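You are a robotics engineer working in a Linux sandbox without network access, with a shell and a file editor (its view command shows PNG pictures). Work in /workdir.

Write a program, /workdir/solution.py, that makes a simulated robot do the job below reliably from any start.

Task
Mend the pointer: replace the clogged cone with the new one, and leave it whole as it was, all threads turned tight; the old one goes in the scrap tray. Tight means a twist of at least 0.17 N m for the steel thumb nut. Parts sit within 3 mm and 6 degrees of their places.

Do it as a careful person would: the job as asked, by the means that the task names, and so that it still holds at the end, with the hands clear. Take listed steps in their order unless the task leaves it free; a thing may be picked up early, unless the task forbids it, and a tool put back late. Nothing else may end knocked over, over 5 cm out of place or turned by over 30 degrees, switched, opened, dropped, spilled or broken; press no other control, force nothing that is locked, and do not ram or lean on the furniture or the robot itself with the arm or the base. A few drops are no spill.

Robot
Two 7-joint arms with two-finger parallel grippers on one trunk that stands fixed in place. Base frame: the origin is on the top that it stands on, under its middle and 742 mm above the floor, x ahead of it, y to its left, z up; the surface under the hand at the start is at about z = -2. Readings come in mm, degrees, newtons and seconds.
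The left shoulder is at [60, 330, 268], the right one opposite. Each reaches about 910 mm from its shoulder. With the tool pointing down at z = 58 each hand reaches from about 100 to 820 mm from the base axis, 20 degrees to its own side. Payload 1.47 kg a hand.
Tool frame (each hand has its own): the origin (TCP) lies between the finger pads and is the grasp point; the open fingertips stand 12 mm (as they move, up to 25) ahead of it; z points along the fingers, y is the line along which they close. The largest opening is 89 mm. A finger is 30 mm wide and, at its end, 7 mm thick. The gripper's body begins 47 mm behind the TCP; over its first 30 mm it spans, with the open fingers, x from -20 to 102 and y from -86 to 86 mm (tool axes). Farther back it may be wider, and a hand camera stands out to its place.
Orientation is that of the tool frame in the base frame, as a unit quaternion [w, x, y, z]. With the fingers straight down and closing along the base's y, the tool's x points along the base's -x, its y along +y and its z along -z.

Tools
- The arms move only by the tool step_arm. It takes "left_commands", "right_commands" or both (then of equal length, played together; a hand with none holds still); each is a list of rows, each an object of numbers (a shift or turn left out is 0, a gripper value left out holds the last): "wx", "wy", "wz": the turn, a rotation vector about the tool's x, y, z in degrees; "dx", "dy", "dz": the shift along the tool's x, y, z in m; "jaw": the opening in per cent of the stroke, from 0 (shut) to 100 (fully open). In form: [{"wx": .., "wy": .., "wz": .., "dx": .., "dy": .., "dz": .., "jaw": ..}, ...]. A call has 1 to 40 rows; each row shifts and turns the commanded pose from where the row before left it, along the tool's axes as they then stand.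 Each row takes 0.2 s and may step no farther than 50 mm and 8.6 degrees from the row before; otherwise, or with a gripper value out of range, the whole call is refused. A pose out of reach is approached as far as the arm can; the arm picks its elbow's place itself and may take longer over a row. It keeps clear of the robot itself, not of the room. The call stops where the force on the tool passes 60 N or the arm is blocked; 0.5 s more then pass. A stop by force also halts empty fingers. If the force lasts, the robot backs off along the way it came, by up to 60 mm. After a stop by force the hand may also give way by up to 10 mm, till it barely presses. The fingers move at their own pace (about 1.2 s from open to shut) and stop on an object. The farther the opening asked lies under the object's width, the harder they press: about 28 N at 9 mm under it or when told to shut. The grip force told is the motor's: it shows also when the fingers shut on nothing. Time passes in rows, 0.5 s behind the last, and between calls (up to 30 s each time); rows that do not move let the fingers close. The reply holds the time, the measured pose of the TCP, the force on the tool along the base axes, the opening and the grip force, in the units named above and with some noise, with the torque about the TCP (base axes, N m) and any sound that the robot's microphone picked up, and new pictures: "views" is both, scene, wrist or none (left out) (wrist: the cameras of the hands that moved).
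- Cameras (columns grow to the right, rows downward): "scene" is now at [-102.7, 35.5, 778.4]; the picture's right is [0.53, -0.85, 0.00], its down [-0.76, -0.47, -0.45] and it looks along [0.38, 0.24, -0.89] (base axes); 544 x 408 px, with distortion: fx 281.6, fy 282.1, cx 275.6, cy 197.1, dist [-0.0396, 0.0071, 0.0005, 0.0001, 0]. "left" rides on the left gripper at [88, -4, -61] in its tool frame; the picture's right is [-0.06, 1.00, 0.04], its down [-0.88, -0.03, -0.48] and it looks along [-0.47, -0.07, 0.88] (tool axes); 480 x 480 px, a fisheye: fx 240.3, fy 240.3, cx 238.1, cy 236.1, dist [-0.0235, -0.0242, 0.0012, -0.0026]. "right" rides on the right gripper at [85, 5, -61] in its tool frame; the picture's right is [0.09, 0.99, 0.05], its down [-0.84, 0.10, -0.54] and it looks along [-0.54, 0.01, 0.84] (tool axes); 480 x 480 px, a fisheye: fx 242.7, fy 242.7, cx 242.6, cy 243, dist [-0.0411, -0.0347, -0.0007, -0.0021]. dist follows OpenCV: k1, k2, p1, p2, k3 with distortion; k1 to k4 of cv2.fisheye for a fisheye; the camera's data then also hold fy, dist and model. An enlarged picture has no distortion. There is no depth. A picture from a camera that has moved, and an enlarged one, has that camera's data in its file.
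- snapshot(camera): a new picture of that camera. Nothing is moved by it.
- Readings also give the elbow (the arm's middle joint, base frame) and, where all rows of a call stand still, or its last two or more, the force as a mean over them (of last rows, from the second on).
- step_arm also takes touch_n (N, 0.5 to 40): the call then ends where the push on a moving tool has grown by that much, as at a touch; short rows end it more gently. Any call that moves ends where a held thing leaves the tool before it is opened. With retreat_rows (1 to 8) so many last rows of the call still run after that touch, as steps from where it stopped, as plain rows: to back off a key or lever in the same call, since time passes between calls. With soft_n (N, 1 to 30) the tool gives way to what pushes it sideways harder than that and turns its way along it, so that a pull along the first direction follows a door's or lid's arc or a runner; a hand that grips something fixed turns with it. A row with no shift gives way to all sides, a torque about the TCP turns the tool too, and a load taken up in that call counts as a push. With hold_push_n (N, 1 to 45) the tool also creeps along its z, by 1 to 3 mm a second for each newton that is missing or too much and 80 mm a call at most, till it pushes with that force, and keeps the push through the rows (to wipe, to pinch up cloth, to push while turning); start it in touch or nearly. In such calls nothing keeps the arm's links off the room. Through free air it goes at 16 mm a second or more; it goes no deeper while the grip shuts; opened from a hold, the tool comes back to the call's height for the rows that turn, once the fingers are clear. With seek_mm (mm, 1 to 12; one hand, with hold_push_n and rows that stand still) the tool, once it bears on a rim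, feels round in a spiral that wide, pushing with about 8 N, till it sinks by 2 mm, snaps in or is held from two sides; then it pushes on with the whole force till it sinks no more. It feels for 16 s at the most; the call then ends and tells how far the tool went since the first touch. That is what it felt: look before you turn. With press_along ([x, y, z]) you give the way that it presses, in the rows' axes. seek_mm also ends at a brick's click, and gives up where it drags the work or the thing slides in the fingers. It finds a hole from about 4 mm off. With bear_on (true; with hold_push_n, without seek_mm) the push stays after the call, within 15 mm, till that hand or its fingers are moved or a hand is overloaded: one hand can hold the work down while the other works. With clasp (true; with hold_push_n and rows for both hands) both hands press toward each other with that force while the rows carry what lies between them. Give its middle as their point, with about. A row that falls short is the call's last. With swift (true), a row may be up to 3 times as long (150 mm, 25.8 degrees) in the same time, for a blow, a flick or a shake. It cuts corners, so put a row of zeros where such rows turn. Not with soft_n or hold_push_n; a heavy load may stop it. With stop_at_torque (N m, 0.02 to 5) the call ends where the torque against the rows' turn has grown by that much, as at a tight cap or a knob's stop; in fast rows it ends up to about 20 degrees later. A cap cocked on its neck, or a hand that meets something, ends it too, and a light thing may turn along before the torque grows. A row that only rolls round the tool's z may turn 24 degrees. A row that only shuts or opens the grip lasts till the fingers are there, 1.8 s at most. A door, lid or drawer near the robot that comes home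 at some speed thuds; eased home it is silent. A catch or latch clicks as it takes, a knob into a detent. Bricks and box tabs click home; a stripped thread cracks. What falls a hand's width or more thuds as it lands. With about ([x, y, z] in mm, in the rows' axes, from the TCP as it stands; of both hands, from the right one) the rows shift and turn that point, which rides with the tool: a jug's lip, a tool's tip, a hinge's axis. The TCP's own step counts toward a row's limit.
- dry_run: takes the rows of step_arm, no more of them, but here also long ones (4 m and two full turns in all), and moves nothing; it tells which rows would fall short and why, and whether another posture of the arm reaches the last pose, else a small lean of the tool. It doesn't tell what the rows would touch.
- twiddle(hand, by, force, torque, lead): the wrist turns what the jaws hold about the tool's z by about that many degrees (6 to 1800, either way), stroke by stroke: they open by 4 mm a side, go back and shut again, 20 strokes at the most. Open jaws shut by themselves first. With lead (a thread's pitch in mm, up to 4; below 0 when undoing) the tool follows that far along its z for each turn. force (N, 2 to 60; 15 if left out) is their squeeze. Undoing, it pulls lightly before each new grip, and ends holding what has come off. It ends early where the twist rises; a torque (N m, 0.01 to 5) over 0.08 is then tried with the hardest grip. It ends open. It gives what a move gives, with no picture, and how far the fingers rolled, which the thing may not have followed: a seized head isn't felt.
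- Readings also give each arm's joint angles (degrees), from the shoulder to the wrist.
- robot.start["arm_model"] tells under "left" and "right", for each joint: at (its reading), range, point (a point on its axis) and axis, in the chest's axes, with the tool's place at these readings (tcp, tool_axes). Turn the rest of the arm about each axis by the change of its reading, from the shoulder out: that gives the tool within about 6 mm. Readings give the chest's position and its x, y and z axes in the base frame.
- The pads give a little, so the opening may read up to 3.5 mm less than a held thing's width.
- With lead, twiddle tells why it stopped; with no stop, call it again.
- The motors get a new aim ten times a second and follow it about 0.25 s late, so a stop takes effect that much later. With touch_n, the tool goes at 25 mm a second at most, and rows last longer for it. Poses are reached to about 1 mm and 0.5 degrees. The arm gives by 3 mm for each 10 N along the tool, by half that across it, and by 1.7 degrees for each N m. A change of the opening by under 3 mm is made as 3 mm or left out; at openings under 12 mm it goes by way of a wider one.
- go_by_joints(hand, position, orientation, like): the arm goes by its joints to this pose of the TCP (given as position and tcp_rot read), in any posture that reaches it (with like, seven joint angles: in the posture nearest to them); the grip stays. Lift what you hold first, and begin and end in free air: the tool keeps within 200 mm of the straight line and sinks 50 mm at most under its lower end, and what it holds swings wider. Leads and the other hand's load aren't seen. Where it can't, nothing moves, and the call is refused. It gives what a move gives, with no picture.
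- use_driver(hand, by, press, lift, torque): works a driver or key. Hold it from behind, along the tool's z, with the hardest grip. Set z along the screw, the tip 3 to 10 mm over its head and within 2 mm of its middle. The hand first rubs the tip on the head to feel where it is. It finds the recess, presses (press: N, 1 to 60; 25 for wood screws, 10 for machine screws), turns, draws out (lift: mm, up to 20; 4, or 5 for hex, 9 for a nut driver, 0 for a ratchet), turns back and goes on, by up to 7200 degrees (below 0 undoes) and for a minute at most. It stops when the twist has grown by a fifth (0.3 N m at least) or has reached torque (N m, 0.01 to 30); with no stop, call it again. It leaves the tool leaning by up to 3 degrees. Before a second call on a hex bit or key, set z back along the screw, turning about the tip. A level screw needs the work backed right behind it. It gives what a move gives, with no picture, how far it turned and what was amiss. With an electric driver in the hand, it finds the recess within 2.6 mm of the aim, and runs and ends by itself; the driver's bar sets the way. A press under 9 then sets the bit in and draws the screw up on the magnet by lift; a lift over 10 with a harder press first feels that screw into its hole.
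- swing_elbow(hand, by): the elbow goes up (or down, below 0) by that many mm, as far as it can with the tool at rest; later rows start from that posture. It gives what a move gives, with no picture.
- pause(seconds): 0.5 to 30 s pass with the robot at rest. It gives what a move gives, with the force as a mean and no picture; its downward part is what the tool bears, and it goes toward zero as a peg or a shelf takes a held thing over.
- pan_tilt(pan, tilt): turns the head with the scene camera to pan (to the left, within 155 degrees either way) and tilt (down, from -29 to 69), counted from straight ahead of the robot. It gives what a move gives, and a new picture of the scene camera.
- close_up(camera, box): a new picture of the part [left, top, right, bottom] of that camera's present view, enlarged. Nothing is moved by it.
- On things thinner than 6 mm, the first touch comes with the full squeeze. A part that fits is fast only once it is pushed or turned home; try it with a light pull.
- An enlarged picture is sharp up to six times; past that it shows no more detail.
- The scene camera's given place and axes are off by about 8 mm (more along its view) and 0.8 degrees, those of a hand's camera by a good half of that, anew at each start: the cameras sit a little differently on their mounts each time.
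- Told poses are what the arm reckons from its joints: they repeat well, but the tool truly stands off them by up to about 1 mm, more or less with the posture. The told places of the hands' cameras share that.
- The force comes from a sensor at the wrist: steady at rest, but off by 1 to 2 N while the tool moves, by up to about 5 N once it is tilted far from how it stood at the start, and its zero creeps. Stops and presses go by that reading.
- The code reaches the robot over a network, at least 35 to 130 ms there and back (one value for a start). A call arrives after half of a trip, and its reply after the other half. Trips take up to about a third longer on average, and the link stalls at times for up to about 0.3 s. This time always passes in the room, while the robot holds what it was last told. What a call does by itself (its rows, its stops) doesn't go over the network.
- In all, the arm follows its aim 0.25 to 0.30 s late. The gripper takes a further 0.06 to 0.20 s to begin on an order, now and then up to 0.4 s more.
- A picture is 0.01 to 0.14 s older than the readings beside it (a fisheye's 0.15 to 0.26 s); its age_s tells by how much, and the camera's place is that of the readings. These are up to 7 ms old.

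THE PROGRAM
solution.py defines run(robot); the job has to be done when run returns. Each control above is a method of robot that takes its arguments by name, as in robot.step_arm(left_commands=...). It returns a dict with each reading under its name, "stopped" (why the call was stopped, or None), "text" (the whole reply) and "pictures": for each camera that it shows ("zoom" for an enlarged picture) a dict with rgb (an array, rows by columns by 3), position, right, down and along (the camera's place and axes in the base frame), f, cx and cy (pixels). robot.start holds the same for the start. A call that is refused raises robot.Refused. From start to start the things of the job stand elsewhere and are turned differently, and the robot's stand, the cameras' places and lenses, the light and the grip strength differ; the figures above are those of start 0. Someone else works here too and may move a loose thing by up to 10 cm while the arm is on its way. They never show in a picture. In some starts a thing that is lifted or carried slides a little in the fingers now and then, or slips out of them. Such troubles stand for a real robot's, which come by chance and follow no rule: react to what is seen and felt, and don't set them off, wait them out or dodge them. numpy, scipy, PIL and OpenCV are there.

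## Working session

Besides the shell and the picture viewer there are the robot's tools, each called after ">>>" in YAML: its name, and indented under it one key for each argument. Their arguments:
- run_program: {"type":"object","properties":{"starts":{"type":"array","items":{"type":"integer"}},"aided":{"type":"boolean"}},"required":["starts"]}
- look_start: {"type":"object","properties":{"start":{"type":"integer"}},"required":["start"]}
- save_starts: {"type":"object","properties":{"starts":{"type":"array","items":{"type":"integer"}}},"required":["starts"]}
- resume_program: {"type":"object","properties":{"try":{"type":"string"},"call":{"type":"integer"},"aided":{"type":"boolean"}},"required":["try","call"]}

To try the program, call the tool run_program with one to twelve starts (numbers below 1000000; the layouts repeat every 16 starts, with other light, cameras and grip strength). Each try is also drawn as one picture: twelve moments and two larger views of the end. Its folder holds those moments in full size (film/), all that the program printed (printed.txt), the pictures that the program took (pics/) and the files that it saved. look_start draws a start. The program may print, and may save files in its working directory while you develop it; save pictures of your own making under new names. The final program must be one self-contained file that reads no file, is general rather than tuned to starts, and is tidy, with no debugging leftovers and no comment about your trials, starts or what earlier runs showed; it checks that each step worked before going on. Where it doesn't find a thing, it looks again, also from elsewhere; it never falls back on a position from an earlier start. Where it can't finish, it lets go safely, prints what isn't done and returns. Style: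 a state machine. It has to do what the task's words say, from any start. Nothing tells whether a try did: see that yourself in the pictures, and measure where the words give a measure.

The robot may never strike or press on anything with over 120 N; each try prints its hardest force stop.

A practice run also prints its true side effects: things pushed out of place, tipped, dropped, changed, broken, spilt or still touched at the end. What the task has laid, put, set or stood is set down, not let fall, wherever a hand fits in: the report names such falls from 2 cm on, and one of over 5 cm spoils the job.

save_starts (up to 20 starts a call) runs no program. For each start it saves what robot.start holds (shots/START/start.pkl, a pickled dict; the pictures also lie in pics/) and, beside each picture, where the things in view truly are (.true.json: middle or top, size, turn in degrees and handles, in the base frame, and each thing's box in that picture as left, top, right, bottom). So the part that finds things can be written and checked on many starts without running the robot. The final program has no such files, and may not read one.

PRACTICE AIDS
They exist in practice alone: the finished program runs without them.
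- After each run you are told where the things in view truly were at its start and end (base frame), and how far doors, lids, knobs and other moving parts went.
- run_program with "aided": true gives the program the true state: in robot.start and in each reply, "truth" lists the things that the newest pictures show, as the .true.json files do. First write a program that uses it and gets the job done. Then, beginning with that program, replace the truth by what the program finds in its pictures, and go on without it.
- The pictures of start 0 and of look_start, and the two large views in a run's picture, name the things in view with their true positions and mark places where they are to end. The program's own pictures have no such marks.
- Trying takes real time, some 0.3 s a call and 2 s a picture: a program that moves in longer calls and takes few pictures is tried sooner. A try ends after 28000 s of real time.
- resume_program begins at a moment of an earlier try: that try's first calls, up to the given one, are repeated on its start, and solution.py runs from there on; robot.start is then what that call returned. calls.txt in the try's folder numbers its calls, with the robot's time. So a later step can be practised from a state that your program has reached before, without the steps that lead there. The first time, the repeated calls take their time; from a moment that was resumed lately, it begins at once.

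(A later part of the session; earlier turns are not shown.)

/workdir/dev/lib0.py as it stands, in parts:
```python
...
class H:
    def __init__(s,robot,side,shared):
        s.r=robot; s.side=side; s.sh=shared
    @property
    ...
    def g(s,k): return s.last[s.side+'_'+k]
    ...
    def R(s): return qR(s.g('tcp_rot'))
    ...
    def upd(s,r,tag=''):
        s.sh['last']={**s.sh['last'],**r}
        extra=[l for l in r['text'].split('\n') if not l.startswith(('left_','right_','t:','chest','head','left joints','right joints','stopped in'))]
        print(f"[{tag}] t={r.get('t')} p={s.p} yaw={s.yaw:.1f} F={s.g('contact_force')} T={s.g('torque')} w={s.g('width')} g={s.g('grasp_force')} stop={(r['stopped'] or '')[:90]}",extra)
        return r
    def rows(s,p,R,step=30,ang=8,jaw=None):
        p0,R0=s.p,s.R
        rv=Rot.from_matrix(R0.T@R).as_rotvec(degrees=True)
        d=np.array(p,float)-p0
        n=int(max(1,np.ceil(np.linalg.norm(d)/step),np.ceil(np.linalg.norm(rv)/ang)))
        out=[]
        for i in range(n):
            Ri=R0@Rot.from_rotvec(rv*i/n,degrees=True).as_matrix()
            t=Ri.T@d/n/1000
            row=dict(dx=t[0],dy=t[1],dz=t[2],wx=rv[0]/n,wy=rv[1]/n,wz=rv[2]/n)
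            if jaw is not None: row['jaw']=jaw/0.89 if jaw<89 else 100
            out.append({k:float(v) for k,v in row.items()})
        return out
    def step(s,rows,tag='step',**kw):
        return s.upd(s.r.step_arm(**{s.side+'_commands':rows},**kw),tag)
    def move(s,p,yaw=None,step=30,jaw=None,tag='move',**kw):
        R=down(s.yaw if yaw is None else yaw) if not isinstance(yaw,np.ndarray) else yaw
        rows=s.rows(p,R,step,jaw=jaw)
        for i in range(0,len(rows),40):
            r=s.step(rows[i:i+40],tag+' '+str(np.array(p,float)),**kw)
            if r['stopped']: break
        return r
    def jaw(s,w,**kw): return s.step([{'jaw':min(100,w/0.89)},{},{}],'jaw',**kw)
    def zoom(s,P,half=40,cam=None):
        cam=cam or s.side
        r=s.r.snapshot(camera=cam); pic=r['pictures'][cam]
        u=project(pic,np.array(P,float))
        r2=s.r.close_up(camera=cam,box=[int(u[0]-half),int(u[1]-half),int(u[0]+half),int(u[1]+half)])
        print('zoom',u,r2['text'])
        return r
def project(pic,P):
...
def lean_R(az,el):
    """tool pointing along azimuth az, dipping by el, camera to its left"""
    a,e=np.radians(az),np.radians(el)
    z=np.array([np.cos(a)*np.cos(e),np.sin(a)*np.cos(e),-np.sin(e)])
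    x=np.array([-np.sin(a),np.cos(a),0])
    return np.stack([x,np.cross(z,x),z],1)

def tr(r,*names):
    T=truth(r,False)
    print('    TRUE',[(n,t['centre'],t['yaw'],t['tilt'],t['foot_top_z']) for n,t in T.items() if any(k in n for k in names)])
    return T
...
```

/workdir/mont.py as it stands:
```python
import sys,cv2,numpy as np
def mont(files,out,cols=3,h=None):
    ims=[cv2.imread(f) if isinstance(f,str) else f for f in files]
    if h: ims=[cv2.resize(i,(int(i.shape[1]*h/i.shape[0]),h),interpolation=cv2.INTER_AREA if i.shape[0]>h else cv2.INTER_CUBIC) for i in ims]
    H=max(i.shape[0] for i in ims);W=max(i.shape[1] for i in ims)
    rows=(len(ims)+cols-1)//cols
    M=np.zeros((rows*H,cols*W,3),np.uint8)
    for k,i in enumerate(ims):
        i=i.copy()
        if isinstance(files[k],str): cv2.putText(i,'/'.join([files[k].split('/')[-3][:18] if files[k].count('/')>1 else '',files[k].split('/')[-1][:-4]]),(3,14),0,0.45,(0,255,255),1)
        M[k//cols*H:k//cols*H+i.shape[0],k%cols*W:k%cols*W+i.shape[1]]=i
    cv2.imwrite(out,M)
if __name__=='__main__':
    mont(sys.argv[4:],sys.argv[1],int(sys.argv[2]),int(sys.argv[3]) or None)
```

```bash
cd /workdir; d=$(ls -d runs/* | tail -1); head -48 $d/printed.txt | cut -c1-330; python3 mont.py /tmp/m.png 4 400 $(ls $d/pics/*zoom*.png | tail -12)
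```

```text
[] t=124.3 p=[285.3 285.4 104.7] yaw=-66.0 F=[0.1, -0.2, 0.2] T=[0.02, 0.02, -0.01] w=37.6 g=0.0 stop= []
[move [288.8 194.4  71.4]] t=125.4 p=[285.5 195.1  58.6] yaw=0.3 F=[2.1, -0.6, 1.1] T=[-0.05, 0.23, 0.23] w=0.0 g=20.6 stop= []
[move [285.5 135.1  88.6]] t=126.8 p=[285.3 135.4  89. ] yaw=0.2 F=[2.0, -0.4, 1.3] T=[-0.11, 0.21, 0.22] w=0.0 g=20.8 stop= []
[tw] t=201.8 p=[285.4 284.  108. ] yaw=-5.2 F=[-0.1, 0.0, 0.0] T=[0.0, -0.02, -0.01] w=37.6 g=0.1 stop= ['fingers rolled: -960.0', 'strokes: 6']
None
zoom [348.06 227.53] 3.47 times; it has an f, cx and cy of its own
    TRUE [('steel thumb nut', [286.0, 284.0, 85.0], -170.0, 0, [77.0, 93.0]), ('pointer base', [286.0, 284.0, 41.0], -79.0, 0, [-2.0, 85.0])]
[tw] t=247.4 p=[285.7 283.7 113.7] yaw=5.0 F=[0.1, -0.3, -0.2] T=[0.03, 0.02, -0.01] w=24.0 g=27.7 stop=it has come off its thread and is still held ['fingers rolled: -550.0', 'strokes: 4', 'stopped: it has come off its thread and is still held']
it has come off its thread and is still held
zoom [348.08 227.51] 3.47 times; it has an f, cx and cy of its own
    TRUE [('steel thumb nut', [286.0, 284.0, 92.0], 20.0, 1, [84.0, 99.0]), ('pointer base', [286.0, 284.0, 41.0], -79.0, 0, [-2.0, 85.0])]
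[move [285.7 283.7 133.7]] t=249.2 p=[285.6 283.7 134. ] yaw=5.0 F=[-0.1, -0.2, -0.2] T=[0.02, -0.03, 0.0] w=24.0 g=27.8 stop= []
zoom [262.36 308.45] 2.75 times; it has an f, cx and cy of its own
    TRUE [('steel thumb nut', [286.0, 284.0, 112.0], 20.0, 0, [104.0, 120.0]), ('pointer base', [286.0, 284.0, 41.0], -79.0, 0, [-2.0, 85.0])]
[move [360. 400. 135.]] t=252.5 p=[360.  400.4 133.8] yaw=-90.0 F=[-0.1, -0.2, -0.2] T=[0.02, -0.02, 0.0] w=24.0 g=28.2 stop= []
[move [360. 400.  36.]] t=253.9 p=[360.7 400.5  35.8] yaw=-89.9 F=[-0.4, 0.0, -0.2] T=[-0.01, -0.07, -0.02] w=24.0 g=28.2 stop= []
[move [360. 400.  20.]] t=256.7 p=[360.3 400.5  27.9] yaw=-89.9 F=[0.0, -0.1, 0.4] T=[0.02, -0.03, -0.01] w=24.0 g=28.5 stop=stopped in row 11 (left hand): the force on the tool changed by as much as was asked; the  []
[jaw] t=258.6 p=[360.3 400.5  27.8] yaw=-89.9 F=[-0.1, -0.2, 0.4] T=[0.03, -0.01, -0.01] w=45.6 g=0.0 stop= []
[move [360. 400. 100.]] t=259.8 p=[359.7 399.7 100.3] yaw=-89.8 F=[0.1, 0.1, 0.0] T=[-0.02, 0.01, -0.01] w=45.6 g=0.0 stop= []
zoom [259.15 243.52] 5.79 times; it has an f, cx and cy of its own
    TRUE [('steel thumb nut', [361.0, 401.0, 6.0], -75.0, 0, [-2.0, 13.0]), ('pointer base', [286.0, 284.0, 41.0], -79.0, 0, [-2.0, 85.0])]
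[move [360. 400. 135.]] t=261.1 p=[360.4 399.9 135. ] yaw=-90.3 F=[0.1, -0.2, 0.1] T=[0.03, 0.01, -0.01] w=45.6 g=0.0 stop= []
[move [285.7 283.7 135. ]] t=262.8 p=[285.7 283.  134.3] yaw=-89.8 F=[-0.1, -0.1, 0.2] T=[0.01, -0.03, -0.01] w=45.6 g=0.1 stop= []
zoom [260.86 268.75] 4.47 times; it has an f, cx and cy of its own
    TRUE [('clamp collar', [286.0, 285.0, 64.0], -79.0, 0, [57.0, 72.0]), ('pointer base', [286.0, 284.0, 41.0], -79.0, 0, [-2.0, 85.0])]
[move [285.7 283.7  86. ]] t=264.6 p=[285.3 284.5  85.6] yaw=-90.2 F=[-0.2, -0.1, 0.4] T=[0.01, -0.04, 0.0] w=45.6 g=0.1 stop= []
[fine [285.62 283.86  85.92]] t=265.5 p=[286.1 283.3  86.2] yaw=-90.3 F=[-0.2, 0.0, 0.2] T=[-0.01, -0.04, 0.0] w=45.6 g=0.1 stop= []
[fine [285.78 283.62  86.04]] t=266.5 p=[286.1 283.3  86.1] yaw=-89.7 F=[-0.2, -0.1, 0.2] T=[0.02, -0.03, -0.01] w=45.6 g=0.1 stop= []
[fine [285.78 283.62  86.02]] t=267.3 p=[285.5 284.5  86.1] yaw=-89.7 F=[-0.2, 0.2, 0.1] T=[-0.02, -0.04, -0.01] w=45.6 g=0.0 stop= []
[jaw] t=269.2 p=[285.6 284.5  86.1] yaw=-89.7 F=[-0.3, 0.0, 0.2] T=[0.0, -0.04, -0.01] w=22.8 g=21.2 stop= []
[move [285.7 283.7 130. ]] t=272.2 p=[285.6 283.1 130. ] yaw=-90.0 F=[-0.4, 0.0, -0.2] T=[0.0, -0.05, -0.02] w=22.8 g=21.4 stop= []
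zoom [262.21 294.37] 2.88 times; it has an f, cx and cy of its own
    TRUE [('clamp collar', [286.0, 283.0, 108.0], -79.0, 0, [101.0, 116.0]), ('pointer base', [286.0, 284.0, 41.0], -79.0, 0, [-2.0, 85.0])]
[move [360. 470. 135.]] t=274.5 p=[359.5 470.7 134.7] yaw=-90.2 F=[0.0, 0.0, 0.0] T=[0.01, -0.02, -0.01] w=22.8 g=21.2 stop= []
[move [360. 470.  34.]] t=276.1 p=[361.2 470.4  38.4] yaw=-89.7 F=[-0.1, 0.5, 11.7] T=[-0.09, 0.58, -0.01] w=22.8 g=21.4 stop= []
[move [360. 470.  20.]] t=277.2 p=[360.8 470.1  38.8] yaw=-89.7 F=[0.0, -0.6, 3.1] T=[-0.01, 0.13, 0.02] w=22.8 g=21.1 stop=stopped in row 2 (left hand): the force on the tool changed by as much as was asked; the c []
[jaw] t=279.0 p=[359.6 469.   38.3] yaw=-89.6 F=[0.1, -0.1, 0.7] T=[-0.03, 0.02, 0.0] w=54.8 g=0.0 stop= []
[move [360. 470. 100.]] t=280.3 p=[359.9 469.8 100.4] yaw=-89.7 F=[-0.2, -0.2, -0.1] T=[0.02, -0.02, -0.01] w=54.8 g=0.1 stop= []
zoom [258.36 243.52] 5.80 times; it has an f, cx and cy of its own
    TRUE [('clamp collar', [361.0, 471.0, 5.0], -81.0, 0, [-2.0, 12.0])]
[move [360. 470. 135.]] t=281.6 p=[359.8 470.2 134.8] yaw=-90.2 F=[0.2, 0.0, 0.3] T=[0.0, 0.04, -0.01] w=54.8 g=0.1 stop= []
[move [285.7 283.7 135. ]] t=283.6 p=[285.1 283.8 133.6] yaw=-90.2 F=[0.1, 0.2, 0.2] T=[-0.04, 0.02, -0.01] w=54.8 g=0.1 stop= []
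zoom [260.86 260.69] 4.51 times; it has an f, cx and cy of its own
    TRUE [('clogged cone', [286.0, 284.0, 42.0], -79.0, 0, [27.0, 57.0]), ('pointer base', [286.0, 284.0, 41.0], -79.0, 0, [-2.0, 85.0])]
[move [285.7 283.7  54. ]] t=286.1 p=[285.8 283.3  54.2] yaw=-89.7 F=[-0.1, -0.1, 0.2] T=[0.01, -0.01, -0.01] w=54.8 g=0.1 stop= []
[fine [285.72 283.62  54.04]] t=286.9 p=[286.1 283.1  54.5] yaw=-90.2 F=[-0.2, 0.0, 0.4] T=[-0.01, -0.03, 0.0] w=54.8 g=0.0 stop= []
[fine [285.78 283.58  54.1 ]] t=287.8 p=[285.2 284.   53.4] yaw=-90.2 F=[-0.3, 0.0, 0.3] T=[-0.01, -0.04, -0.01] w=54.8 g=0.0 stop= []
[fine [285.6  283.76  53.88]] t=288.7 p=[286.5 284.4  54.5] yaw=-89.7 F=[-0.2, 0.1, 0.4] T=[-0.03, -0.03, 0.0] w=54.8 g=0.0 stop= []
```

View /tmp/m.png

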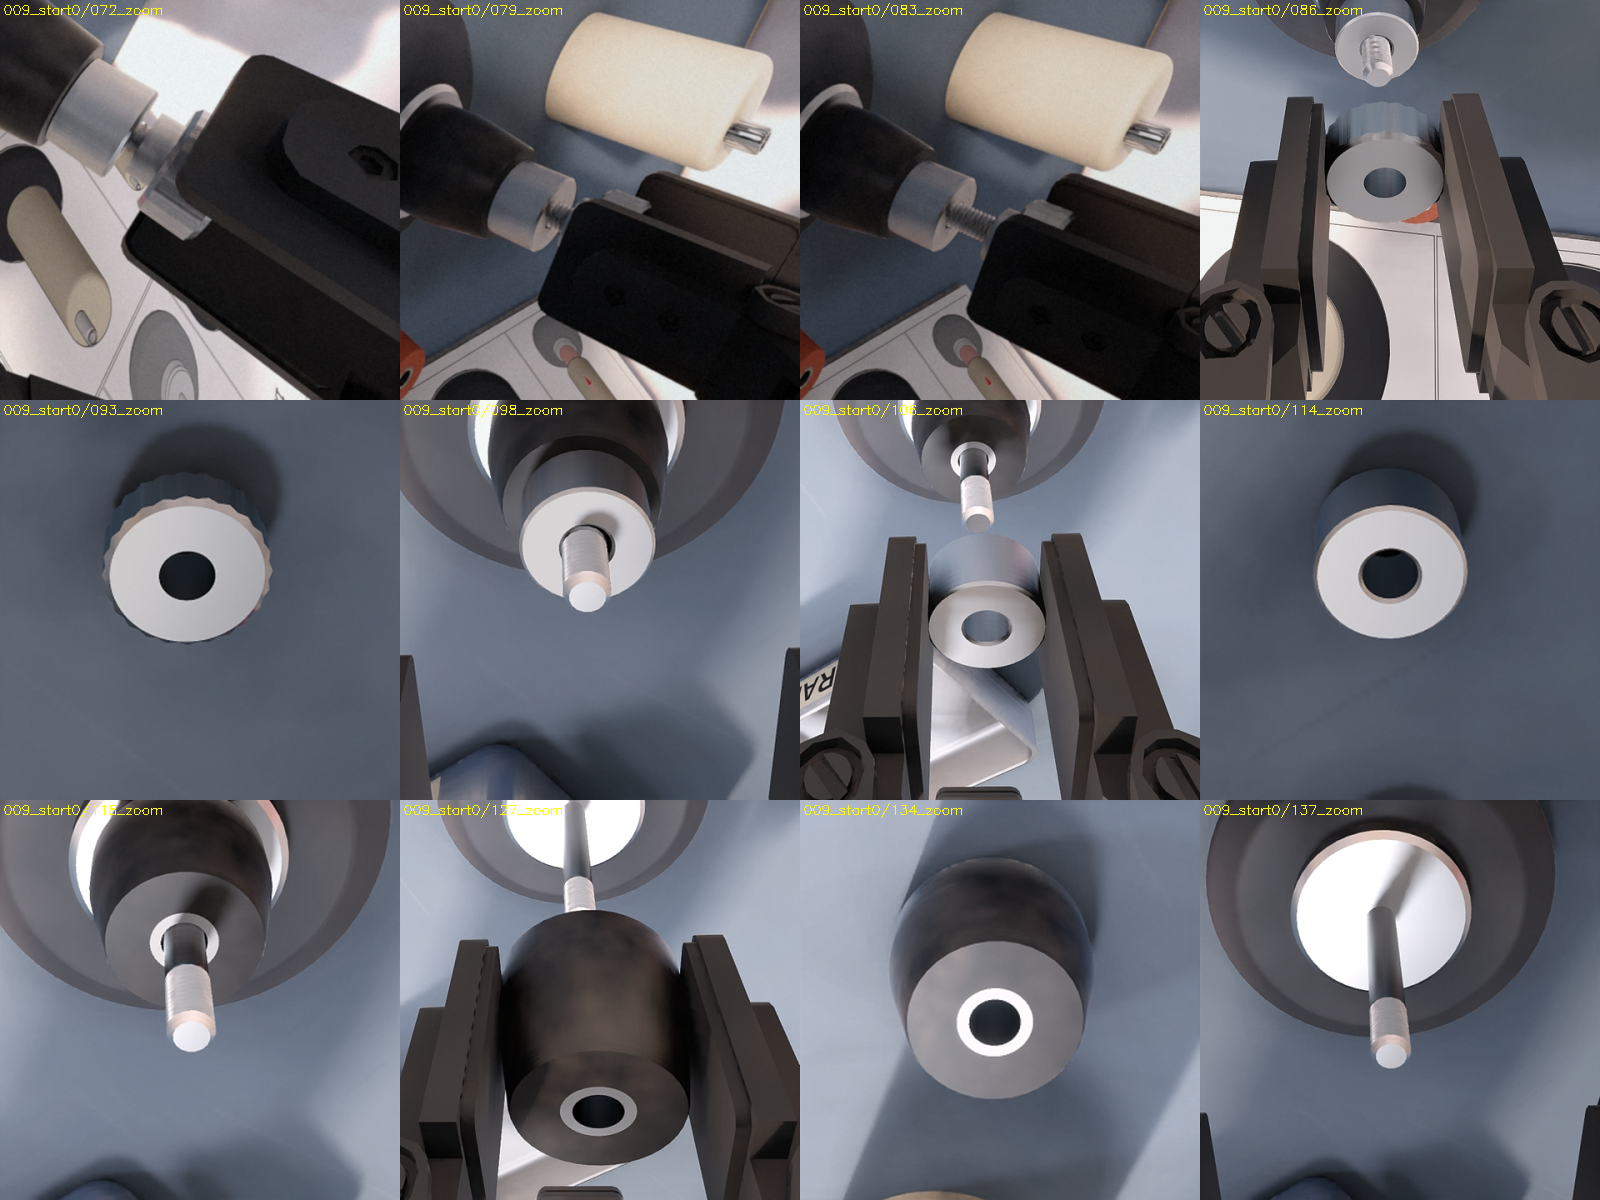

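```bash
cd /workdir; python3 - <<'E'
s=open('dev/lib0.py').read()
s=s.replace("s.r=robot; s.side=side; s.sh=shared","s.r=robot; s.side=side; s.sh=shared; s.cp=None")
s=s.replace("        p0,R0=s.p,s.R\n","        if s.cp is None: s.cp,s.cR=s.p,s.R\n        p0,R0=s.cp,s.cR\n")
s=s.replace("""        return s.upd(s.r.step_arm(**{s.side+'_commands':rows},**kw),tag)
""","""        if s.cp is None: s.cp,s.cR=s.p,s.R
        r=s.upd(s.r.step_arm(**{s.side+'_commands':rows},**kw),tag)
        for w in rows:
            s.cp=s.cp+s.cR@np.array([w.get(k,0) for k in('dx','dy','dz')])*1000
            s.cR=s.cR@Rot.from_rotvec([w.get(k,0) for k in('wx','wy','wz')],degrees=True).as_matrix()
        if r['stopped'] or 'hold_push_n' in kw or 'soft_n' in kw: s.cp,s.cR=s.p,s.R
        return r
""")
s=s.replace("""        r=s.r.snapshot(camera=cam); pic=r['pictures'][cam]
""","""        if cam=='scene' or cam not in s.sh:
            r=s.r.snapshot(camera=cam); pic=r['pictures'][cam]
            s.sh[cam]={**pic,'position':s.R.T@(pic['position']-s.p),**{k:s.R.T@pic[k] for k in('right','down','along')}}
        else:
            m=s.sh[cam]; pic={**m,'position':s.R@m['position']+s.p,**{k:s.R@m[k] for k in('right','down','along')}}
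""").replace("print('zoom',u,r2['text'])\n        return r","return r2")
open('dev/lib0.py','w').write(s)
E
cat > dev/e1.py <<'E'
def run(robot):
    sh={'last':robot.start}; L=H(robot,'left',sh); R=H(robot,'right',sh)
    L.upd(robot.pause(seconds=0.5))
    def base():
        return tr(L.step([{}],views='wrist'),'base','new','collar','nut')['pointer base']['centre'][:2]
    L.move([380,312,150],0); L.move([394.5,311.5,120],0); tr(L.zoom([395,312,20],40),'new')
    L.move([394.5,311.5,27],0,step=15); L.jaw(28); L.move([390,312,130],0)
    x,y=285.6+1.0,283.6
    L.move([x,y,130],-45); L.zoom([x,y,105],70)
    L.move([x,y,115],-45,step=5)
    for z in (112,110,108,106,104,100,90,75,60): 
        if L.move([x,y,z],-45,step=2,touch_n=6)['stopped']: break
    L.move([x,y,50],-45,step=1,touch_n=4); L.jaw(50); L.move([x,y,135],-45); L.zoom([x,y,60],50); x,y=np.array(base())-0.4
    L.move([360.5,470.5,135],-170);L.move([360.5,470.5,100],-170); L.zoom([361,471,10],40)
    L.move([360.5,470.5,26],-170,jaw=40); L.jaw(15); L.move([360.5,470.5,130],-170); y+=1.5
    L.move([x,y,130],-45); L.zoom([x,y,105],70)
    L.move([x,y,115],-45,step=5)
    for z in (112,110,108,106,104,100,90): 
        if L.move([x,y,z],-45,step=2,touch_n=6)['stopped']: break
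    L.move([x,y,80],-45,step=1,touch_n=4); L.jaw(40); L.move([x,y,135],-45); L.zoom([x,y,70],50); x,y=np.array(base())-0.4
    L.move([360.4,400.5,135],-135);L.move([360.4,400.5,27],-135); L.jaw(15); L.move([360.4,400.5,130],-135)
    x+=0.7
    L.move([x,y,130],0); L.zoom([x,y,105],70)
    L.move([x,y,117],0,step=5)
    L.move([x,y,100],0,step=0.5,touch_n=4); base()
    L.step([{'dz':0.0007},{},{}])
    for i in range(16):
        r=L.step([{'wz':20,'dz':1.25e-3*20/360}]*9,stop_at_torque=0.06,tag='turn',views='wrist'); tr(r,'nut','base')
        if r['stopped']: break
        L.step([{'jaw':38}]+[{'wz':-20}]*9+[{},{'jaw':18},{}],tag='back')
    R.zoom([x,y,70],50)
E
cat dev/lib0.py dev/e1.py > solution.py; tail -1 runs/009_start0/calls.txt
```

```text
118 308.4 s close_up
```

>>> resume_program:
  try: "009_start0"
  call: 118
  aided: true

```text
start 0: the program ran to its end; ended at 468 s after 72 calls; force stops 0; side effects: lp nut is still touched; picture: runs/010_start0/film.png
truly, at the start (base frame, mm): new cone middle [395.0, 312.0, 13.0], turned -89.0 degrees; pointer hood middle [286.0, 278.0, 64.0], turned -79.0 degrees; scrap tray top [244.0, 101.0, 2.0], turned -144.0 degrees; leaflet middle [533.0, 368.0, 122.0], turned -96.0 degrees; tone block middle [346.0, -69.0, 8.0], turned -69.0 degrees; tone block middle [387.0, -159.0, 8.0], turned 0.0 degrees; scrap tray middle [244.0, 101.0, 11.0], turned -144.0 degrees; tone block middle [202.0, -23.0, 8.0], turned -79.0 degrees; tone block middle [368.0, -241.0, 8.0], turned 175.0 degrees; pointer base middle [286.0, 278.0, 41.0], turned -79.0 degrees; tone scale frame middle [218.0, -230.0, 5.0], turned -96.0 degrees
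truly, at the end (base frame, mm): new cone middle [286.0, 283.0, 42.0], turned -154.0 degrees; clamp collar middle [286.0, 283.0, 64.0], turned 35.0 degrees; steel thumb nut middle [286.0, 283.0, 79.0], turned -176.0 degrees; pointer hood middle [279.0, 460.0, 43.0], turned -79.0 degrees; scrap tray top [244.0, 101.0, 2.0], turned -144.0 degrees; pointer base middle [286.0, 283.0, 41.0], turned -93.0 degrees; scrap tray middle [244.0, 101.0, 11.0], turned -144.0 degrees; tone block middle [202.0, -23.0, 8.0], turned -79.0 degrees; leaflet middle [533.0, 368.0, 122.0], turned -96.0 degrees; tone scale frame middle [218.0, -230.0, 5.0], turned -96.0 degrees; tone block middle [368.0, -241.0, 8.0], turned 175.0 degrees
.1 p=[286.  283.5 106.2] yaw=179.7 F=[-0.1, -0.5, 0.4] T=[-0.05, -0.07, -0.04] w=24.8 g=22.2 stop= []
    TRUE [('steel thumb nut', [286.0, 283.0, 82.0], 55.0, 0, [75.0, 90.0]), ('pointer base', [286.0, 283.0, 41.0], -79.0, 0, [-2.0, 85.0])]
[back] t=430.8 p=[285.7 283.4 106.2] yaw=-0.0 F=[-0.3, 1.2, 0.6] T=[-0.01, -0.04, 0.01] w=24.8 g=21.6 stop= []
[turn] t=433.3 p=[285.7 283.4 105.5] yaw=179.8 F=[-0.6, 0.2, 0.5] T=[0.0, -0.06, 0.0] w=24.8 g=22.1 stop= []
    TRUE [('steel thumb nut', [286.0, 283.0, 82.0], -125.0, 0, [74.0, 89.0]), ('pointer base', [286.0, 283.0, 41.0], -79.0, 0, [-2.0, 85.0])]
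[back] t=437.9 p=[286.  283.4 105.3] yaw=-0.3 F=[-0.5, 0.0, 0.4] T=[-0.02, -0.07, -0.01] w=24.8 g=22.6 stop= []
[turn] t=440.7 p=[285.5 283.4 104.7] yaw=179.7 F=[-2.2, 0.6, 3.6] T=[-0.03, -0.03, 0.0] w=24.8 g=22.2 stop= []
    TRUE [('steel thumb nut', [286.0, 283.0, 81.0], 55.0, 0, [73.0, 89.0]), ('pointer base', [286.0, 283.0, 41.0], -79.0, 0, [-2.0, 85.0])]
[back] t=445.2 p=[285.6 283.3 104.1] yaw=-0.3 F=[0.0, 1.5, 0.8] T=[0.01, -0.08, 0.01] w=24.8 g=22.1 stop= []
[turn] t=447.7 p=[285.9 283.4 103.6] yaw=179.5 F=[-0.6, 0.2, 0.6] T=[0.03, -0.08, 0.0] w=24.8 g=22.8 stop= []
    TRUE [('steel thumb nut', [286.0, 283.0, 81.0], -126.0, 0, [73.0, 88.0]), ('pointer base', [286.0, 283.0, 41.0], -79.0, 0, [-2.0, 85.0])]
[back] t=452.1 p=[285.6 283.2 103.3] yaw=0.1 F=[0.0, 2.3, 0.7] T=[0.01, -0.07, 0.01] w=24.8 g=22.0 stop= []
[turn] t=455.0 p=[285.6 283.5 102.8] yaw=179.5 F=[-0.7, -0.4, 0.3] T=[0.02, -0.08, -0.01] w=24.8 g=22.0 stop= []
    TRUE [('steel thumb nut', [286.0, 283.0, 80.0], 54.0, 0, [72.0, 88.0]), ('pointer base', [286.0, 283.0, 41.0], -79.0, 0, [-2.0, 85.0])]
[back] t=459.4 p=[285.6 283.1 102.2] yaw=-0.3 F=[0.1, 2.2, 0.8] T=[0.03, -0.06, 0.0] w=24.8 g=22.1 stop= []
[turn] t=461.9 p=[285.8 283.3 101.7] yaw=179.8 F=[-1.0, 0.4, 0.6] T=[0.01, -0.07, 0.0] w=24.8 g=22.6 stop= []
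    TRUE [('steel thumb nut', [286.0, 283.0, 79.0], -126.0, 0, [72.0, 87.0]), ('pointer base', [286.0, 283.0, 41.0], -79.0, 0, [-2.0, 85.0])]
[back] t=466.2 p=[285.5 283.2 101.8] yaw=0.1 F=[0.1, 2.7, 0.9] T=[0.0, -0.06, 0.0] w=24.8 g=22.7 stop= []
[turn] t=467.5 p=[285.4 283.4 101.7] yaw=-40.9 F=[-1.2, -0.4, 0.3] T=[-0.08, 0.06, -0.04] w=24.0 g=21.1 stop=stopped in row 4 (left hand): the torque grew by the amount asked; the commanded pose is n []
    TRUE [('steel thumb nut', [286.0, 283.0, 79.0], -176.0, 0, [72.0, 87.0]), ('pointer base', [286.0, 283.0, 41.0], -93.0, 0, [-2.0, 85.0])]
```

```bash
cd /workdir; d=$(ls -d runs/* | tail -1); head -62 $d/printed.txt | cut -c1-330 | sed 's/stop= \[\]//'
```

```text
[] t=309.0 p=[285.1 283.9 135.8] yaw=-90.2 F=[-0.1, 0.3, 0.5] T=[-0.03, -0.02, -0.02] w=54.8 g=0.0 
[move [380. 312. 150.]] t=312.0 p=[380.4 312.3 150.1] yaw=-0.1 F=[-0.2, 0.4, 0.1] T=[-0.06, -0.03, -0.02] w=54.8 g=0.1 
[move [394.5 311.5 120. ]] t=313.1 p=[395.  311.4 120.1] yaw=-0.2 F=[-0.2, 0.1, 0.2] T=[-0.02, -0.02, -0.01] w=54.8 g=0.1 
    TRUE [('new cone', [395.0, 312.0, 13.0], -89.0, 0, [-2.0, 29.0])]
[move [394.5 311.5  27. ]] t=315.5 p=[394.9 311.2  27. ] yaw=-0.2 F=[-0.4, 0.4, 0.5] T=[-0.07, -0.06, 0.0] w=54.8 g=0.1 
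[jaw] t=317.4 p=[394.9 311.1  26.9] yaw=0.2 F=[-0.4, 0.2, 0.6] T=[-0.03, -0.05, -0.01] w=36.4 g=21.4 
[move [390. 312. 130.]] t=319.0 p=[390.7 311.5 130.4] yaw=0.2 F=[-0.2, 0.1, -0.1] T=[-0.02, -0.03, -0.01] w=36.4 g=21.8 
[move [286.6 283.6 130. ]] t=320.9 p=[287.1 284.2 129.4] yaw=-45.0 F=[-0.2, -0.1, -0.1] T=[0.0, -0.04, -0.01] w=36.4 g=22.0 
[move [286.6 283.6 115. ]] t=322.4 p=[287.  283.6 115.1] yaw=-44.8 F=[-0.3, 0.0, 0.0] T=[-0.01, -0.06, -0.02] w=36.4 g=21.8 
[move [286.6 283.6 112. ]] t=323.7 p=[287.  283.7 113.2] yaw=-44.8 F=[-0.8, 0.2, 0.2] T=[0.0, -0.06, -0.01] w=36.4 g=21.9 stop=stopped in row 2 (left hand): the force on the tool changed by as much as was asked; the c []
[move [286.6 283.6  50. ]] t=325.1 p=[286.8 283.8 113. ] yaw=-44.8 F=[-0.8, 0.1, 0.5] T=[0.01, -0.05, -0.01] w=36.4 g=21.6 stop=stopped in row 4 (left hand): the force on the tool changed by as much as was asked; the c []
[jaw] t=326.7 p=[286.8 283.8 113. ] yaw=-44.8 F=[-0.3, 0.0, 0.2] T=[0.0, -0.06, -0.01] w=50.4 g=0.1 
[move [286.6 283.6 135. ]] t=327.6 p=[286.9 283.6 134.8] yaw=-45.3 F=[-0.1, 0.4, 0.4] T=[-0.05, 0.0, -0.01] w=50.4 g=0.0 
[step] t=328.5 p=[286.7 283.7 134.9] yaw=-45.3 F=[-0.3, 0.2, 0.3] T=[-0.03, -0.04, 0.0] w=50.4 g=0.2 
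    TRUE [('new cone', [286.0, 284.0, 42.0], -140.0, 0, [27.0, 57.0]), ('clamp collar', [359.0, 470.0, 5.0], -85.0, 0, [-2.0, 12.0]), ('steel thumb nut', [360.0, 401.0, 6.0], -75.0, 0, [-2.0, 13.0]), ('pointer base', [286.0, 284.0, 41.0], -79.0, 0, [-2.0, 85.0])]
[move [360.5 470.5 135. ]] t=332.4 p=[361.7 470.1 135.4] yaw=-170.5 F=[-0.3, 0.1, 0.4] T=[-0.03, -0.04, -0.01] w=50.4 g=0.1 
[move [360.5 470.5 100. ]] t=333.4 p=[361.3 469.5 100.9] yaw=-170.2 F=[-0.4, 0.3, 0.4] T=[-0.06, -0.06, -0.01] w=50.4 g=0.1 
[move [360.5 470.5  26. ]] t=335.0 p=[361.  470.3  26.9] yaw=-170.2 F=[-0.1, 0.1, 0.5] T=[-0.03, -0.02, -0.01] w=39.6 g=0.0 
[jaw] t=336.8 p=[360.9 470.3  26.9] yaw=-170.2 F=[-0.1, 0.2, 0.6] T=[-0.03, -0.02, -0.01] w=22.8 g=21.9 
[move [360.5 470.5 130. ]] t=338.3 p=[361.  469.7 130.6] yaw=-170.2 F=[-0.4, 0.2, 0.1] T=[-0.03, -0.06, -0.01] w=22.8 g=21.7 
[move [285.6 285.1 130. ]] t=342.1 p=[285.6 284.8 129.8] yaw=-45.5 F=[-0.2, 0.4, 0.0] T=[-0.06, -0.03, -0.01] w=22.8 g=21.6 
[move [285.6 285.1 115. ]] t=343.8 p=[286.3 284.8 114.6] yaw=-45.0 F=[-0.2, 0.3, 0.3] T=[-0.06, -0.04, -0.01] w=22.8 g=22.0 
[move [285.6 285.1 112. ]] t=344.8 p=[286.6 284.6 113.9] yaw=-45.0 F=[0.3, 0.5, 4.4] T=[-0.02, -0.03, -0.01] w=22.8 g=22.6 
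[move [285.6 285.1 110. ]] t=345.9 p=[286.4 284.5 113.9] yaw=-45.0 F=[0.0, 0.2, 0.8] T=[-0.05, -0.03, -0.02] w=22.8 g=21.8 stop=stopped in row 1 (left hand): the force on the tool changed by as much as was asked; the c []
[move [285.6 285.1  80. ]] t=347.3 p=[286.1 285.4 113.9] yaw=-45.0 F=[-1.2, 0.4, 0.7] T=[-0.03, -0.01, -0.01] w=22.8 g=21.5 stop=stopped in row 4 (left hand): the force on the tool changed by as much as was asked; the c []
[jaw] t=348.9 p=[286.1 285.4 113.9] yaw=-45.0 F=[-0.2, 0.1, 0.3] T=[-0.03, -0.03, -0.01] w=40.0 g=0.2 
[move [285.6 285.1 135. ]] t=349.8 p=[284.8 285.  135.4] yaw=-45.0 F=[-0.3, 0.2, 0.3] T=[-0.04, -0.04, -0.02] w=40.0 g=0.1 
[step] t=350.7 p=[284.8 284.9 135. ] yaw=-45.0 F=[-0.3, 0.1, 0.2] T=[-0.03, -0.04, -0.02] w=40.0 g=0.1 
    TRUE [('new cone', [286.0, 284.0, 42.0], -140.0, 0, [27.0, 57.0]), ('clamp collar', [286.0, 284.0, 64.0], 49.0, 0, [57.0, 72.0]), ('steel thumb nut', [360.0, 401.0, 6.0], -75.0, 0, [-2.0, 13.0]), ('pointer base', [286.0, 284.0, 41.0], -79.0, 0, [-2.0, 85.0])]
[move [360.4 400.5 135. ]] t=353.8 p=[360.5 399.7 135.8] yaw=-135.2 F=[-0.3, 0.1, 0.1] T=[-0.02, -0.03, -0.02] w=40.0 g=0.0 
[move [360.4 400.5  27. ]] t=355.2 p=[360.5 399.2  26.7] yaw=-135.0 F=[-0.3, 0.1, 0.2] T=[-0.02, -0.03, -0.01] w=40.0 g=0.1 
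[jaw] t=357.1 p=[360.3 399.2  26.7] yaw=-135.0 F=[-0.2, -0.1, 0.3] T=[-0.01, -0.02, -0.01] w=24.8 g=25.1 
[move [360.4 400.5 130. ]] t=358.6 p=[359.8 399.6 131.1] yaw=-135.1 F=[0.1, 0.1, -0.2] T=[-0.03, 0.0, -0.02] w=24.8 g=25.5 
[move [286.3 283.6 130. ]] t=362.6 p=[285.3 282.9 129.1] yaw=-0.3 F=[-0.1, 0.2, -0.4] T=[-0.04, -0.01, -0.03] w=24.8 g=24.9 
[move [286.3 283.6 117. ]] t=364.0 p=[285.7 283.  117. ] yaw=-0.3 F=[-0.3, 0.0, -0.3] T=[-0.01, -0.04, -0.02] w=24.8 g=25.8 
[move [286.3 283.6 100. ]] t=366.4 p=[286.  282.6 114.1] yaw=-0.3 F=[-0.3, 0.2, 0.8] T=[-0.02, -0.02, -0.02] w=24.8 g=25.3 stop=stopped in row 9 (left hand): the force on the tool changed by as much as was asked; the c []
[step] t=367.3 p=[286.  282.5 114.1] yaw=-0.3 F=[-0.4, 0.3, 0.6] T=[-0.02, -0.02, -0.02] w=24.8 g=25.3 
    TRUE [('new cone', [286.0, 284.0, 42.0], -140.0, 0, [27.0, 57.0]), ('clamp collar', [286.0, 284.0, 64.0], 49.0, 0, [57.0, 72.0]), ('steel thumb nut', [286.0, 283.0, 93.0], 60.0, 1, [85.0, 101.0]), ('pointer base', [286.0, 284.0, 41.0], -79.0, 0, [-2.0, 85.0])]
[step] t=368.5 p=[286.  282.5 114.1] yaw=-0.3 F=[-0.4, 0.2, 0.5] T=[-0.01, -0.03, -0.02] w=24.8 g=25.5 
[turn] t=371.4 p=[285.2 283.6 111.9] yaw=179.7 F=[-1.4, 3.8, 0.7] T=[0.04, -0.02, -0.01] w=24.8 g=25.1 
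    TRUE [('steel thumb nut', [286.0, 283.0, 91.0], -120.0, 1, [83.0, 99.0]), ('pointer base', [286.0, 284.0, 41.0], -79.0, 0, [-2.0, 85.0])]
[back] t=375.5 p=[285.8 283.9 112.5] yaw=0.0 F=[-0.1, 3.1, 0.9] T=[0.04, -0.02, -0.01] w=24.8 g=22.4 
[turn] t=378.8 p=[286.  283.9 112. ] yaw=-179.8 F=[-2.8, 3.2, 3.3] T=[0.06, -0.04, 0.01] w=24.8 g=22.8 
    TRUE [('steel thumb nut', [286.0, 284.0, 86.0], 58.0, 0, [78.0, 94.0]), ('pointer base', [286.0, 284.0, 41.0], -79.0, 0, [-2.0, 85.0])]
[back] t=383.6 p=[285.5 283.9 110.9] yaw=-0.0 F=[-0.6, 2.7, 0.3] T=[0.02, -0.07, 0.0] w=24.8 g=22.1 
[turn] t=387.6 p=[285.7 283.4 110.4] yaw=179.9 F=[1.7, 4.1, 0.2] T=[0.16, -0.1, -0.02] w=24.8 g=27.0 
    TRUE [('steel thumb nut', [286.0, 283.0, 85.0], -123.0, 0, [78.0, 93.0]), ('pointer base', [286.0, 283.0, 41.0], -79.0, 0, [-2.0, 85.0])]
[back] t=392.4 p=[286.1 283.4 110.3] yaw=-0.0 F=[0.0, 1.8, 0.8] T=[-0.02, -0.04, -0.01] w=24.8 g=22.7 
[turn] t=395.2 p=[285.5 283.4 109.6] yaw=179.5 F=[-1.4, 4.3, 1.5] T=[-0.03, -0.05, 0.0] w=24.8 g=22.8 
    TRUE [('steel thumb nut', [286.0, 283.0, 85.0], 57.0, 0, [77.0, 92.0]), ('pointer base', [286.0, 283.0, 41.0], -79.0, 0, [-2.0, 85.0])]
[back] t=400.8 p=[286.  283.3 110. ] yaw=-0.2 F=[-0.2, 0.3, 0.5] T=[-0.04, -0.03, -0.01] w=24.8 g=27.5 
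[turn] t=404.5 p=[285.6 283.4 109.2] yaw=179.7 F=[-1.5, 0.2, 3.6] T=[-0.01, -0.04, 0.0] w=24.8 g=27.6 
    TRUE [('steel thumb nut', [286.0, 283.0, 84.0], -124.0, 0, [76.0, 92.0]), ('pointer base', [286.0, 283.0, 41.0], -79.0, 0, [-2.0, 85.0])]
[back] t=409.1 p=[285.2 283.4 108.4] yaw=-0.0 F=[-0.4, 1.0, 0.4] T=[0.01, -0.04, 0.0] w=24.8 g=22.6 
[turn] t=411.9 p=[286.2 283.4 107.6] yaw=179.9 F=[-0.6, -0.1, 0.6] T=[-0.01, -0.05, -0.02] w=24.8 g=22.7 
    TRUE [('steel thumb nut', [286.0, 283.0, 84.0], 56.0, 0, [76.0, 91.0]), ('pointer base', [286.0, 283.0, 41.0], -79.0, 0, [-2.0, 85.0])]
[back] t=416.6 p=[286.  283.2 107.9] yaw=-0.0 F=[0.2, 0.7, 0.8] T=[0.01, -0.05, -0.01] w=24.8 g=22.8 
[turn] t=419.1 p=[285.7 283.4 107.3] yaw=179.7 F=[-0.6, 0.2, 0.7] T=[0.0, -0.07, 0.0] w=24.8 g=22.3 
    TRUE [('steel thumb nut', [286.0, 283.0, 83.0], -125.0, 0, [75.0, 91.0]), ('pointer base', [286.0, 283.0, 41.0], -79.0, 0, [-2.0, 85.0])]
[back] t=423.2 p=[285.4 283.1 106.9] yaw=-0.5 F=[-0.5, 0.5, 0.4] T=[-0.02, -0.08, -0.01] w=24.8 g=22.0 
[turn] t=426.1 p=[286.  283.5 106.2] yaw=179.7 F=[-0.1, -0.5, 0.4] T=[-0.05, -0.07, -0.04] w=24.8 g=22.2 
    TRUE [('steel thumb nut', [286.0, 283.0, 82.0], 55.0, 0, [75.0, 90.0]), ('pointer base', [286.0, 283.0, 41.0], -79.0, 0, [-2.0, 85.0])]
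```

```bash
cd /workdir; cat > dev/e1.py <<'E'
def run(robot):
    sh={'last':robot.start}; L=H(robot,'left',sh); R=H(robot,'right',sh)
    L.upd(robot.pause(seconds=0.5))
    x,y=285.7,283.3
    L.jaw(38); L.move([x,y,101.5],-45)
    az=90; M=lean_R(az,45); u=np.array([np.cos(np.radians(az)),np.sin(np.radians(az)),0])
    P=np.array([x,y,19+4.5])-u*32-M[:,2]*24.4
    R.move(P+[0,0,5],M,step=10)
    R.move(P+[0,0,-8],M,step=1,touch_n=3)
    for i in range(4): R.move(R.cp+[0,0,-1.3],M)
    R.zoom([x,y-30,19],70)
    L.jaw(0)
    def tq(tag):
        t=[robot.pause(seconds=0.5)['left_torque'][2] for _ in range(2)]+[L.g('torque')[2]]
        print(tag,round(L.yaw,1),np.round(np.mean(t),3),t,R.p,R.g('contact_force'))
    for i in range(14):
        r=L.step([{'wz':2}]*2,views='wrist' if i%3==1 else 'none'); tq('tight')
        if i%3==1: tr(r,'nut','base')
    L.jaw(38); L.jaw(0)
    for i in range(12):
        r=L.step([{'wz':-2}]*2,views='wrist' if i%3==2 else 'none'); tq('loose')
        if i%3==2: tr(r,'nut','base')
    r=robot.twiddle(hand='left',by=120,force=28,lead=1.25,torque=0.25); L.upd(r,'tw'); L.cp=None
    tr(L.step([{}],views='wrist'),'nut','base')
    L.jaw(60); L.move([x,y,180],-90); R.move(R.cp+[0,-30,40],M)
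    L.move([278.6,459.6,180],-90,jaw=80); L.move([278.6,459.6,71],-90); L.jaw(40); L.move([278.6,459.6,180],-90); L.move([x,y,180],-90); R.zoom([x,y,70],70)
    L.move([x,y,110],-90,step=4,touch_n=5);
    L.move([x,y,90],-90,step=1,touch_n=4); tr(R.zoom([x,y,30],50),'hood','base')
    for i in range(14):
        r=L.step([{'dz':0.0015}]); 
        if L.g('contact_force')[2]>35: break
    tr(R.zoom([x,y,30],50),'hood','base')
E
cat dev/lib0.py dev/e1.py > solution.py; tail -1 runs/010_start0/calls.txt
```

```text
190 467.8 s close_up
```

>>> resume_program:
  try: "010_start0"
  call: 190
  aided: true

```text
start 0: the program ran to its end; ended at 612 s after 121 calls; force stops 0; side effects: lp hood is still touched; picture: runs/011_start0/film.png
truly, at the start (base frame, mm): new cone middle [395.0, 312.0, 13.0], turned -89.0 degrees; pointer hood middle [286.0, 278.0, 64.0], turned -79.0 degrees; scrap tray top [244.0, 101.0, 2.0], turned -144.0 degrees; leaflet middle [533.0, 368.0, 122.0], turned -96.0 degrees; tone block middle [346.0, -69.0, 8.0], turned -69.0 degrees; tone block middle [387.0, -159.0, 8.0], turned 0.0 degrees; scrap tray middle [244.0, 101.0, 11.0], turned -144.0 degrees; tone block middle [202.0, -23.0, 8.0], turned -79.0 degrees; tone block middle [368.0, -241.0, 8.0], turned 175.0 degrees; pointer base middle [286.0, 278.0, 41.0], turned -79.0 degrees; tone scale frame middle [218.0, -230.0, 5.0], turned -96.0 degrees
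truly, at the end (base frame, mm): new cone middle [287.0, 284.0, 42.0], turned -140.0 degrees; clamp collar middle [287.0, 284.0, 64.0], turned 49.0 degrees; steel thumb nut middle [287.0, 284.0, 80.0], turned -19.0 degrees; pointer hood middle [287.0, 284.0, 65.0], turned -79.0 degrees; clogged cone middle [290.0, 541.0, 13.0], turned -78.0 degrees; scrap tray top [244.0, 101.0, 2.0], turned -144.0 degrees; pointer base middle [287.0, 284.0, 41.0], turned -79.0 degrees; scrap tray middle [244.0, 101.0, 11.0], turned -144.0 degrees; tone block middle [202.0, -23.0, 8.0], turned -79.0 degrees; leaflet middle [533.0, 368.0, 122.0], turned -96.0 degrees; tone block middle [387.0, -159.0, 8.0], turned 0.0 degrees; tone scale frame middle [218.0, -230.0, 5.0], turned -96.0 degrees
, 0.2] T=[0.01, -0.1, -0.01] w=52.8 g=28.0 stop= []
[move [278.6 459.6 180. ]] t=589.1 p=[278.1 458.9 180.2] yaw=-90.2 F=[-0.7, -0.1, -0.3] T=[0.0, -0.09, -0.01] w=52.8 g=27.8 stop= []
[move [285.7 283.3 180. ]] t=591.0 p=[285.9 282.2 180. ] yaw=-90.2 F=[-0.6, -0.1, -0.2] T=[0.01, -0.09, -0.01] w=52.8 g=27.6 stop= []
[move [285.7 283.3 110. ]] t=595.3 p=[286.1 282.4 109.9] yaw=-90.2 F=[-0.7, -0.1, 0.1] T=[0.0, -0.1, -0.01] w=52.8 g=28.2 stop= []
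[move [285.7 283.3  90. ]] t=599.4 p=[285.8 283.   94.4] yaw=-90.2 F=[-0.9, 0.1, 0.3] T=[-0.01, -0.11, -0.01] w=52.8 g=27.6 stop=stopped in row 17 (left hand): the force on the tool changed by as much as was asked; the  []
    TRUE [('pointer hood', [286.0, 284.0, 65.0], -79.0, 0, [20.0, 110.0]), ('pointer base', [286.0, 284.0, 41.0], -79.0, 0, [-2.0, 85.0])]
[step] t=600.4 p=[286.1 283.   94.3] yaw=-90.2 F=[-0.9, 0.4, 2.8] T=[0.01, -0.08, -0.01] w=52.8 g=28.1 stop= []
[step] t=601.3 p=[286.5 282.9  94.4] yaw=-90.2 F=[-3.3, 1.4, 9.0] T=[0.03, 0.07, -0.01] w=52.8 g=28.2 stop= []
[step] t=602.1 p=[286.4 282.7  94.3] yaw=-90.1 F=[-2.9, 2.9, 11.3] T=[0.07, 0.11, 0.0] w=52.8 g=28.5 stop= []
[step] t=603.0 p=[286.6 282.6  94.3] yaw=-90.1 F=[-5.3, 3.6, 17.1] T=[0.13, 0.16, 0.01] w=52.8 g=28.0 stop= []
[step] t=603.9 p=[286.8 282.9  94.2] yaw=-90.2 F=[-6.1, 2.2, 19.2] T=[0.05, 0.21, 0.0] w=52.8 g=28.3 stop= []
[step] t=604.7 p=[287.  282.8  94.2] yaw=-90.3 F=[-8.1, 2.3, 24.5] T=[0.1, 0.32, -0.01] w=52.8 g=28.2 stop= []
[step] t=605.6 p=[287.3 282.9  94.1] yaw=-90.2 F=[-8.7, 2.2, 27.0] T=[0.12, 0.4, 0.0] w=52.8 g=28.3 stop= []
[step] t=606.4 p=[288.  282.6  93. ] yaw=-90.2 F=[-8.0, 1.6, 26.3] T=[0.09, 0.3, 0.0] w=52.8 g=28.1 stop= []
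[step] t=607.3 p=[287.6 282.3  89.1] yaw=-90.2 F=[-7.4, 0.7, 21.2] T=[-0.07, 0.17, 0.0] w=52.8 g=28.2 stop= []
[step] t=608.1 p=[288.  282.1  88.8] yaw=-90.2 F=[-8.8, 0.9, 26.3] T=[-0.01, 0.36, 0.01] w=52.8 g=27.8 stop= []
[step] t=609.0 p=[287.2 282.4  84.6] yaw=-90.2 F=[-7.7, 0.8, 19.7] T=[-0.02, 0.13, 0.0] w=52.8 g=27.5 stop= []
[step] t=609.9 p=[287.3 282.1  84.5] yaw=-90.2 F=[-8.0, 2.0, 21.8] T=[0.06, 0.18, 0.0] w=52.8 g=27.8 stop= []
[step] t=610.8 p=[287.8 281.9  84.1] yaw=-90.2 F=[-8.9, 2.3, 26.1] T=[0.09, 0.31, 0.01] w=52.8 g=27.9 stop= []
[step] t=611.6 p=[286.9 282.5  79.2] yaw=-90.2 F=[-7.9, 0.5, 21.1] T=[0.08, 0.15, 0.01] w=52.8 g=28.2 stop= []
    TRUE [('pointer hood', [287.0, 284.0, 65.0], -79.0, 0, [20.0, 110.0]), ('pointer base', [287.0, 284.0, 41.0], -79.0, 0, [-2.0, 85.0])]
```

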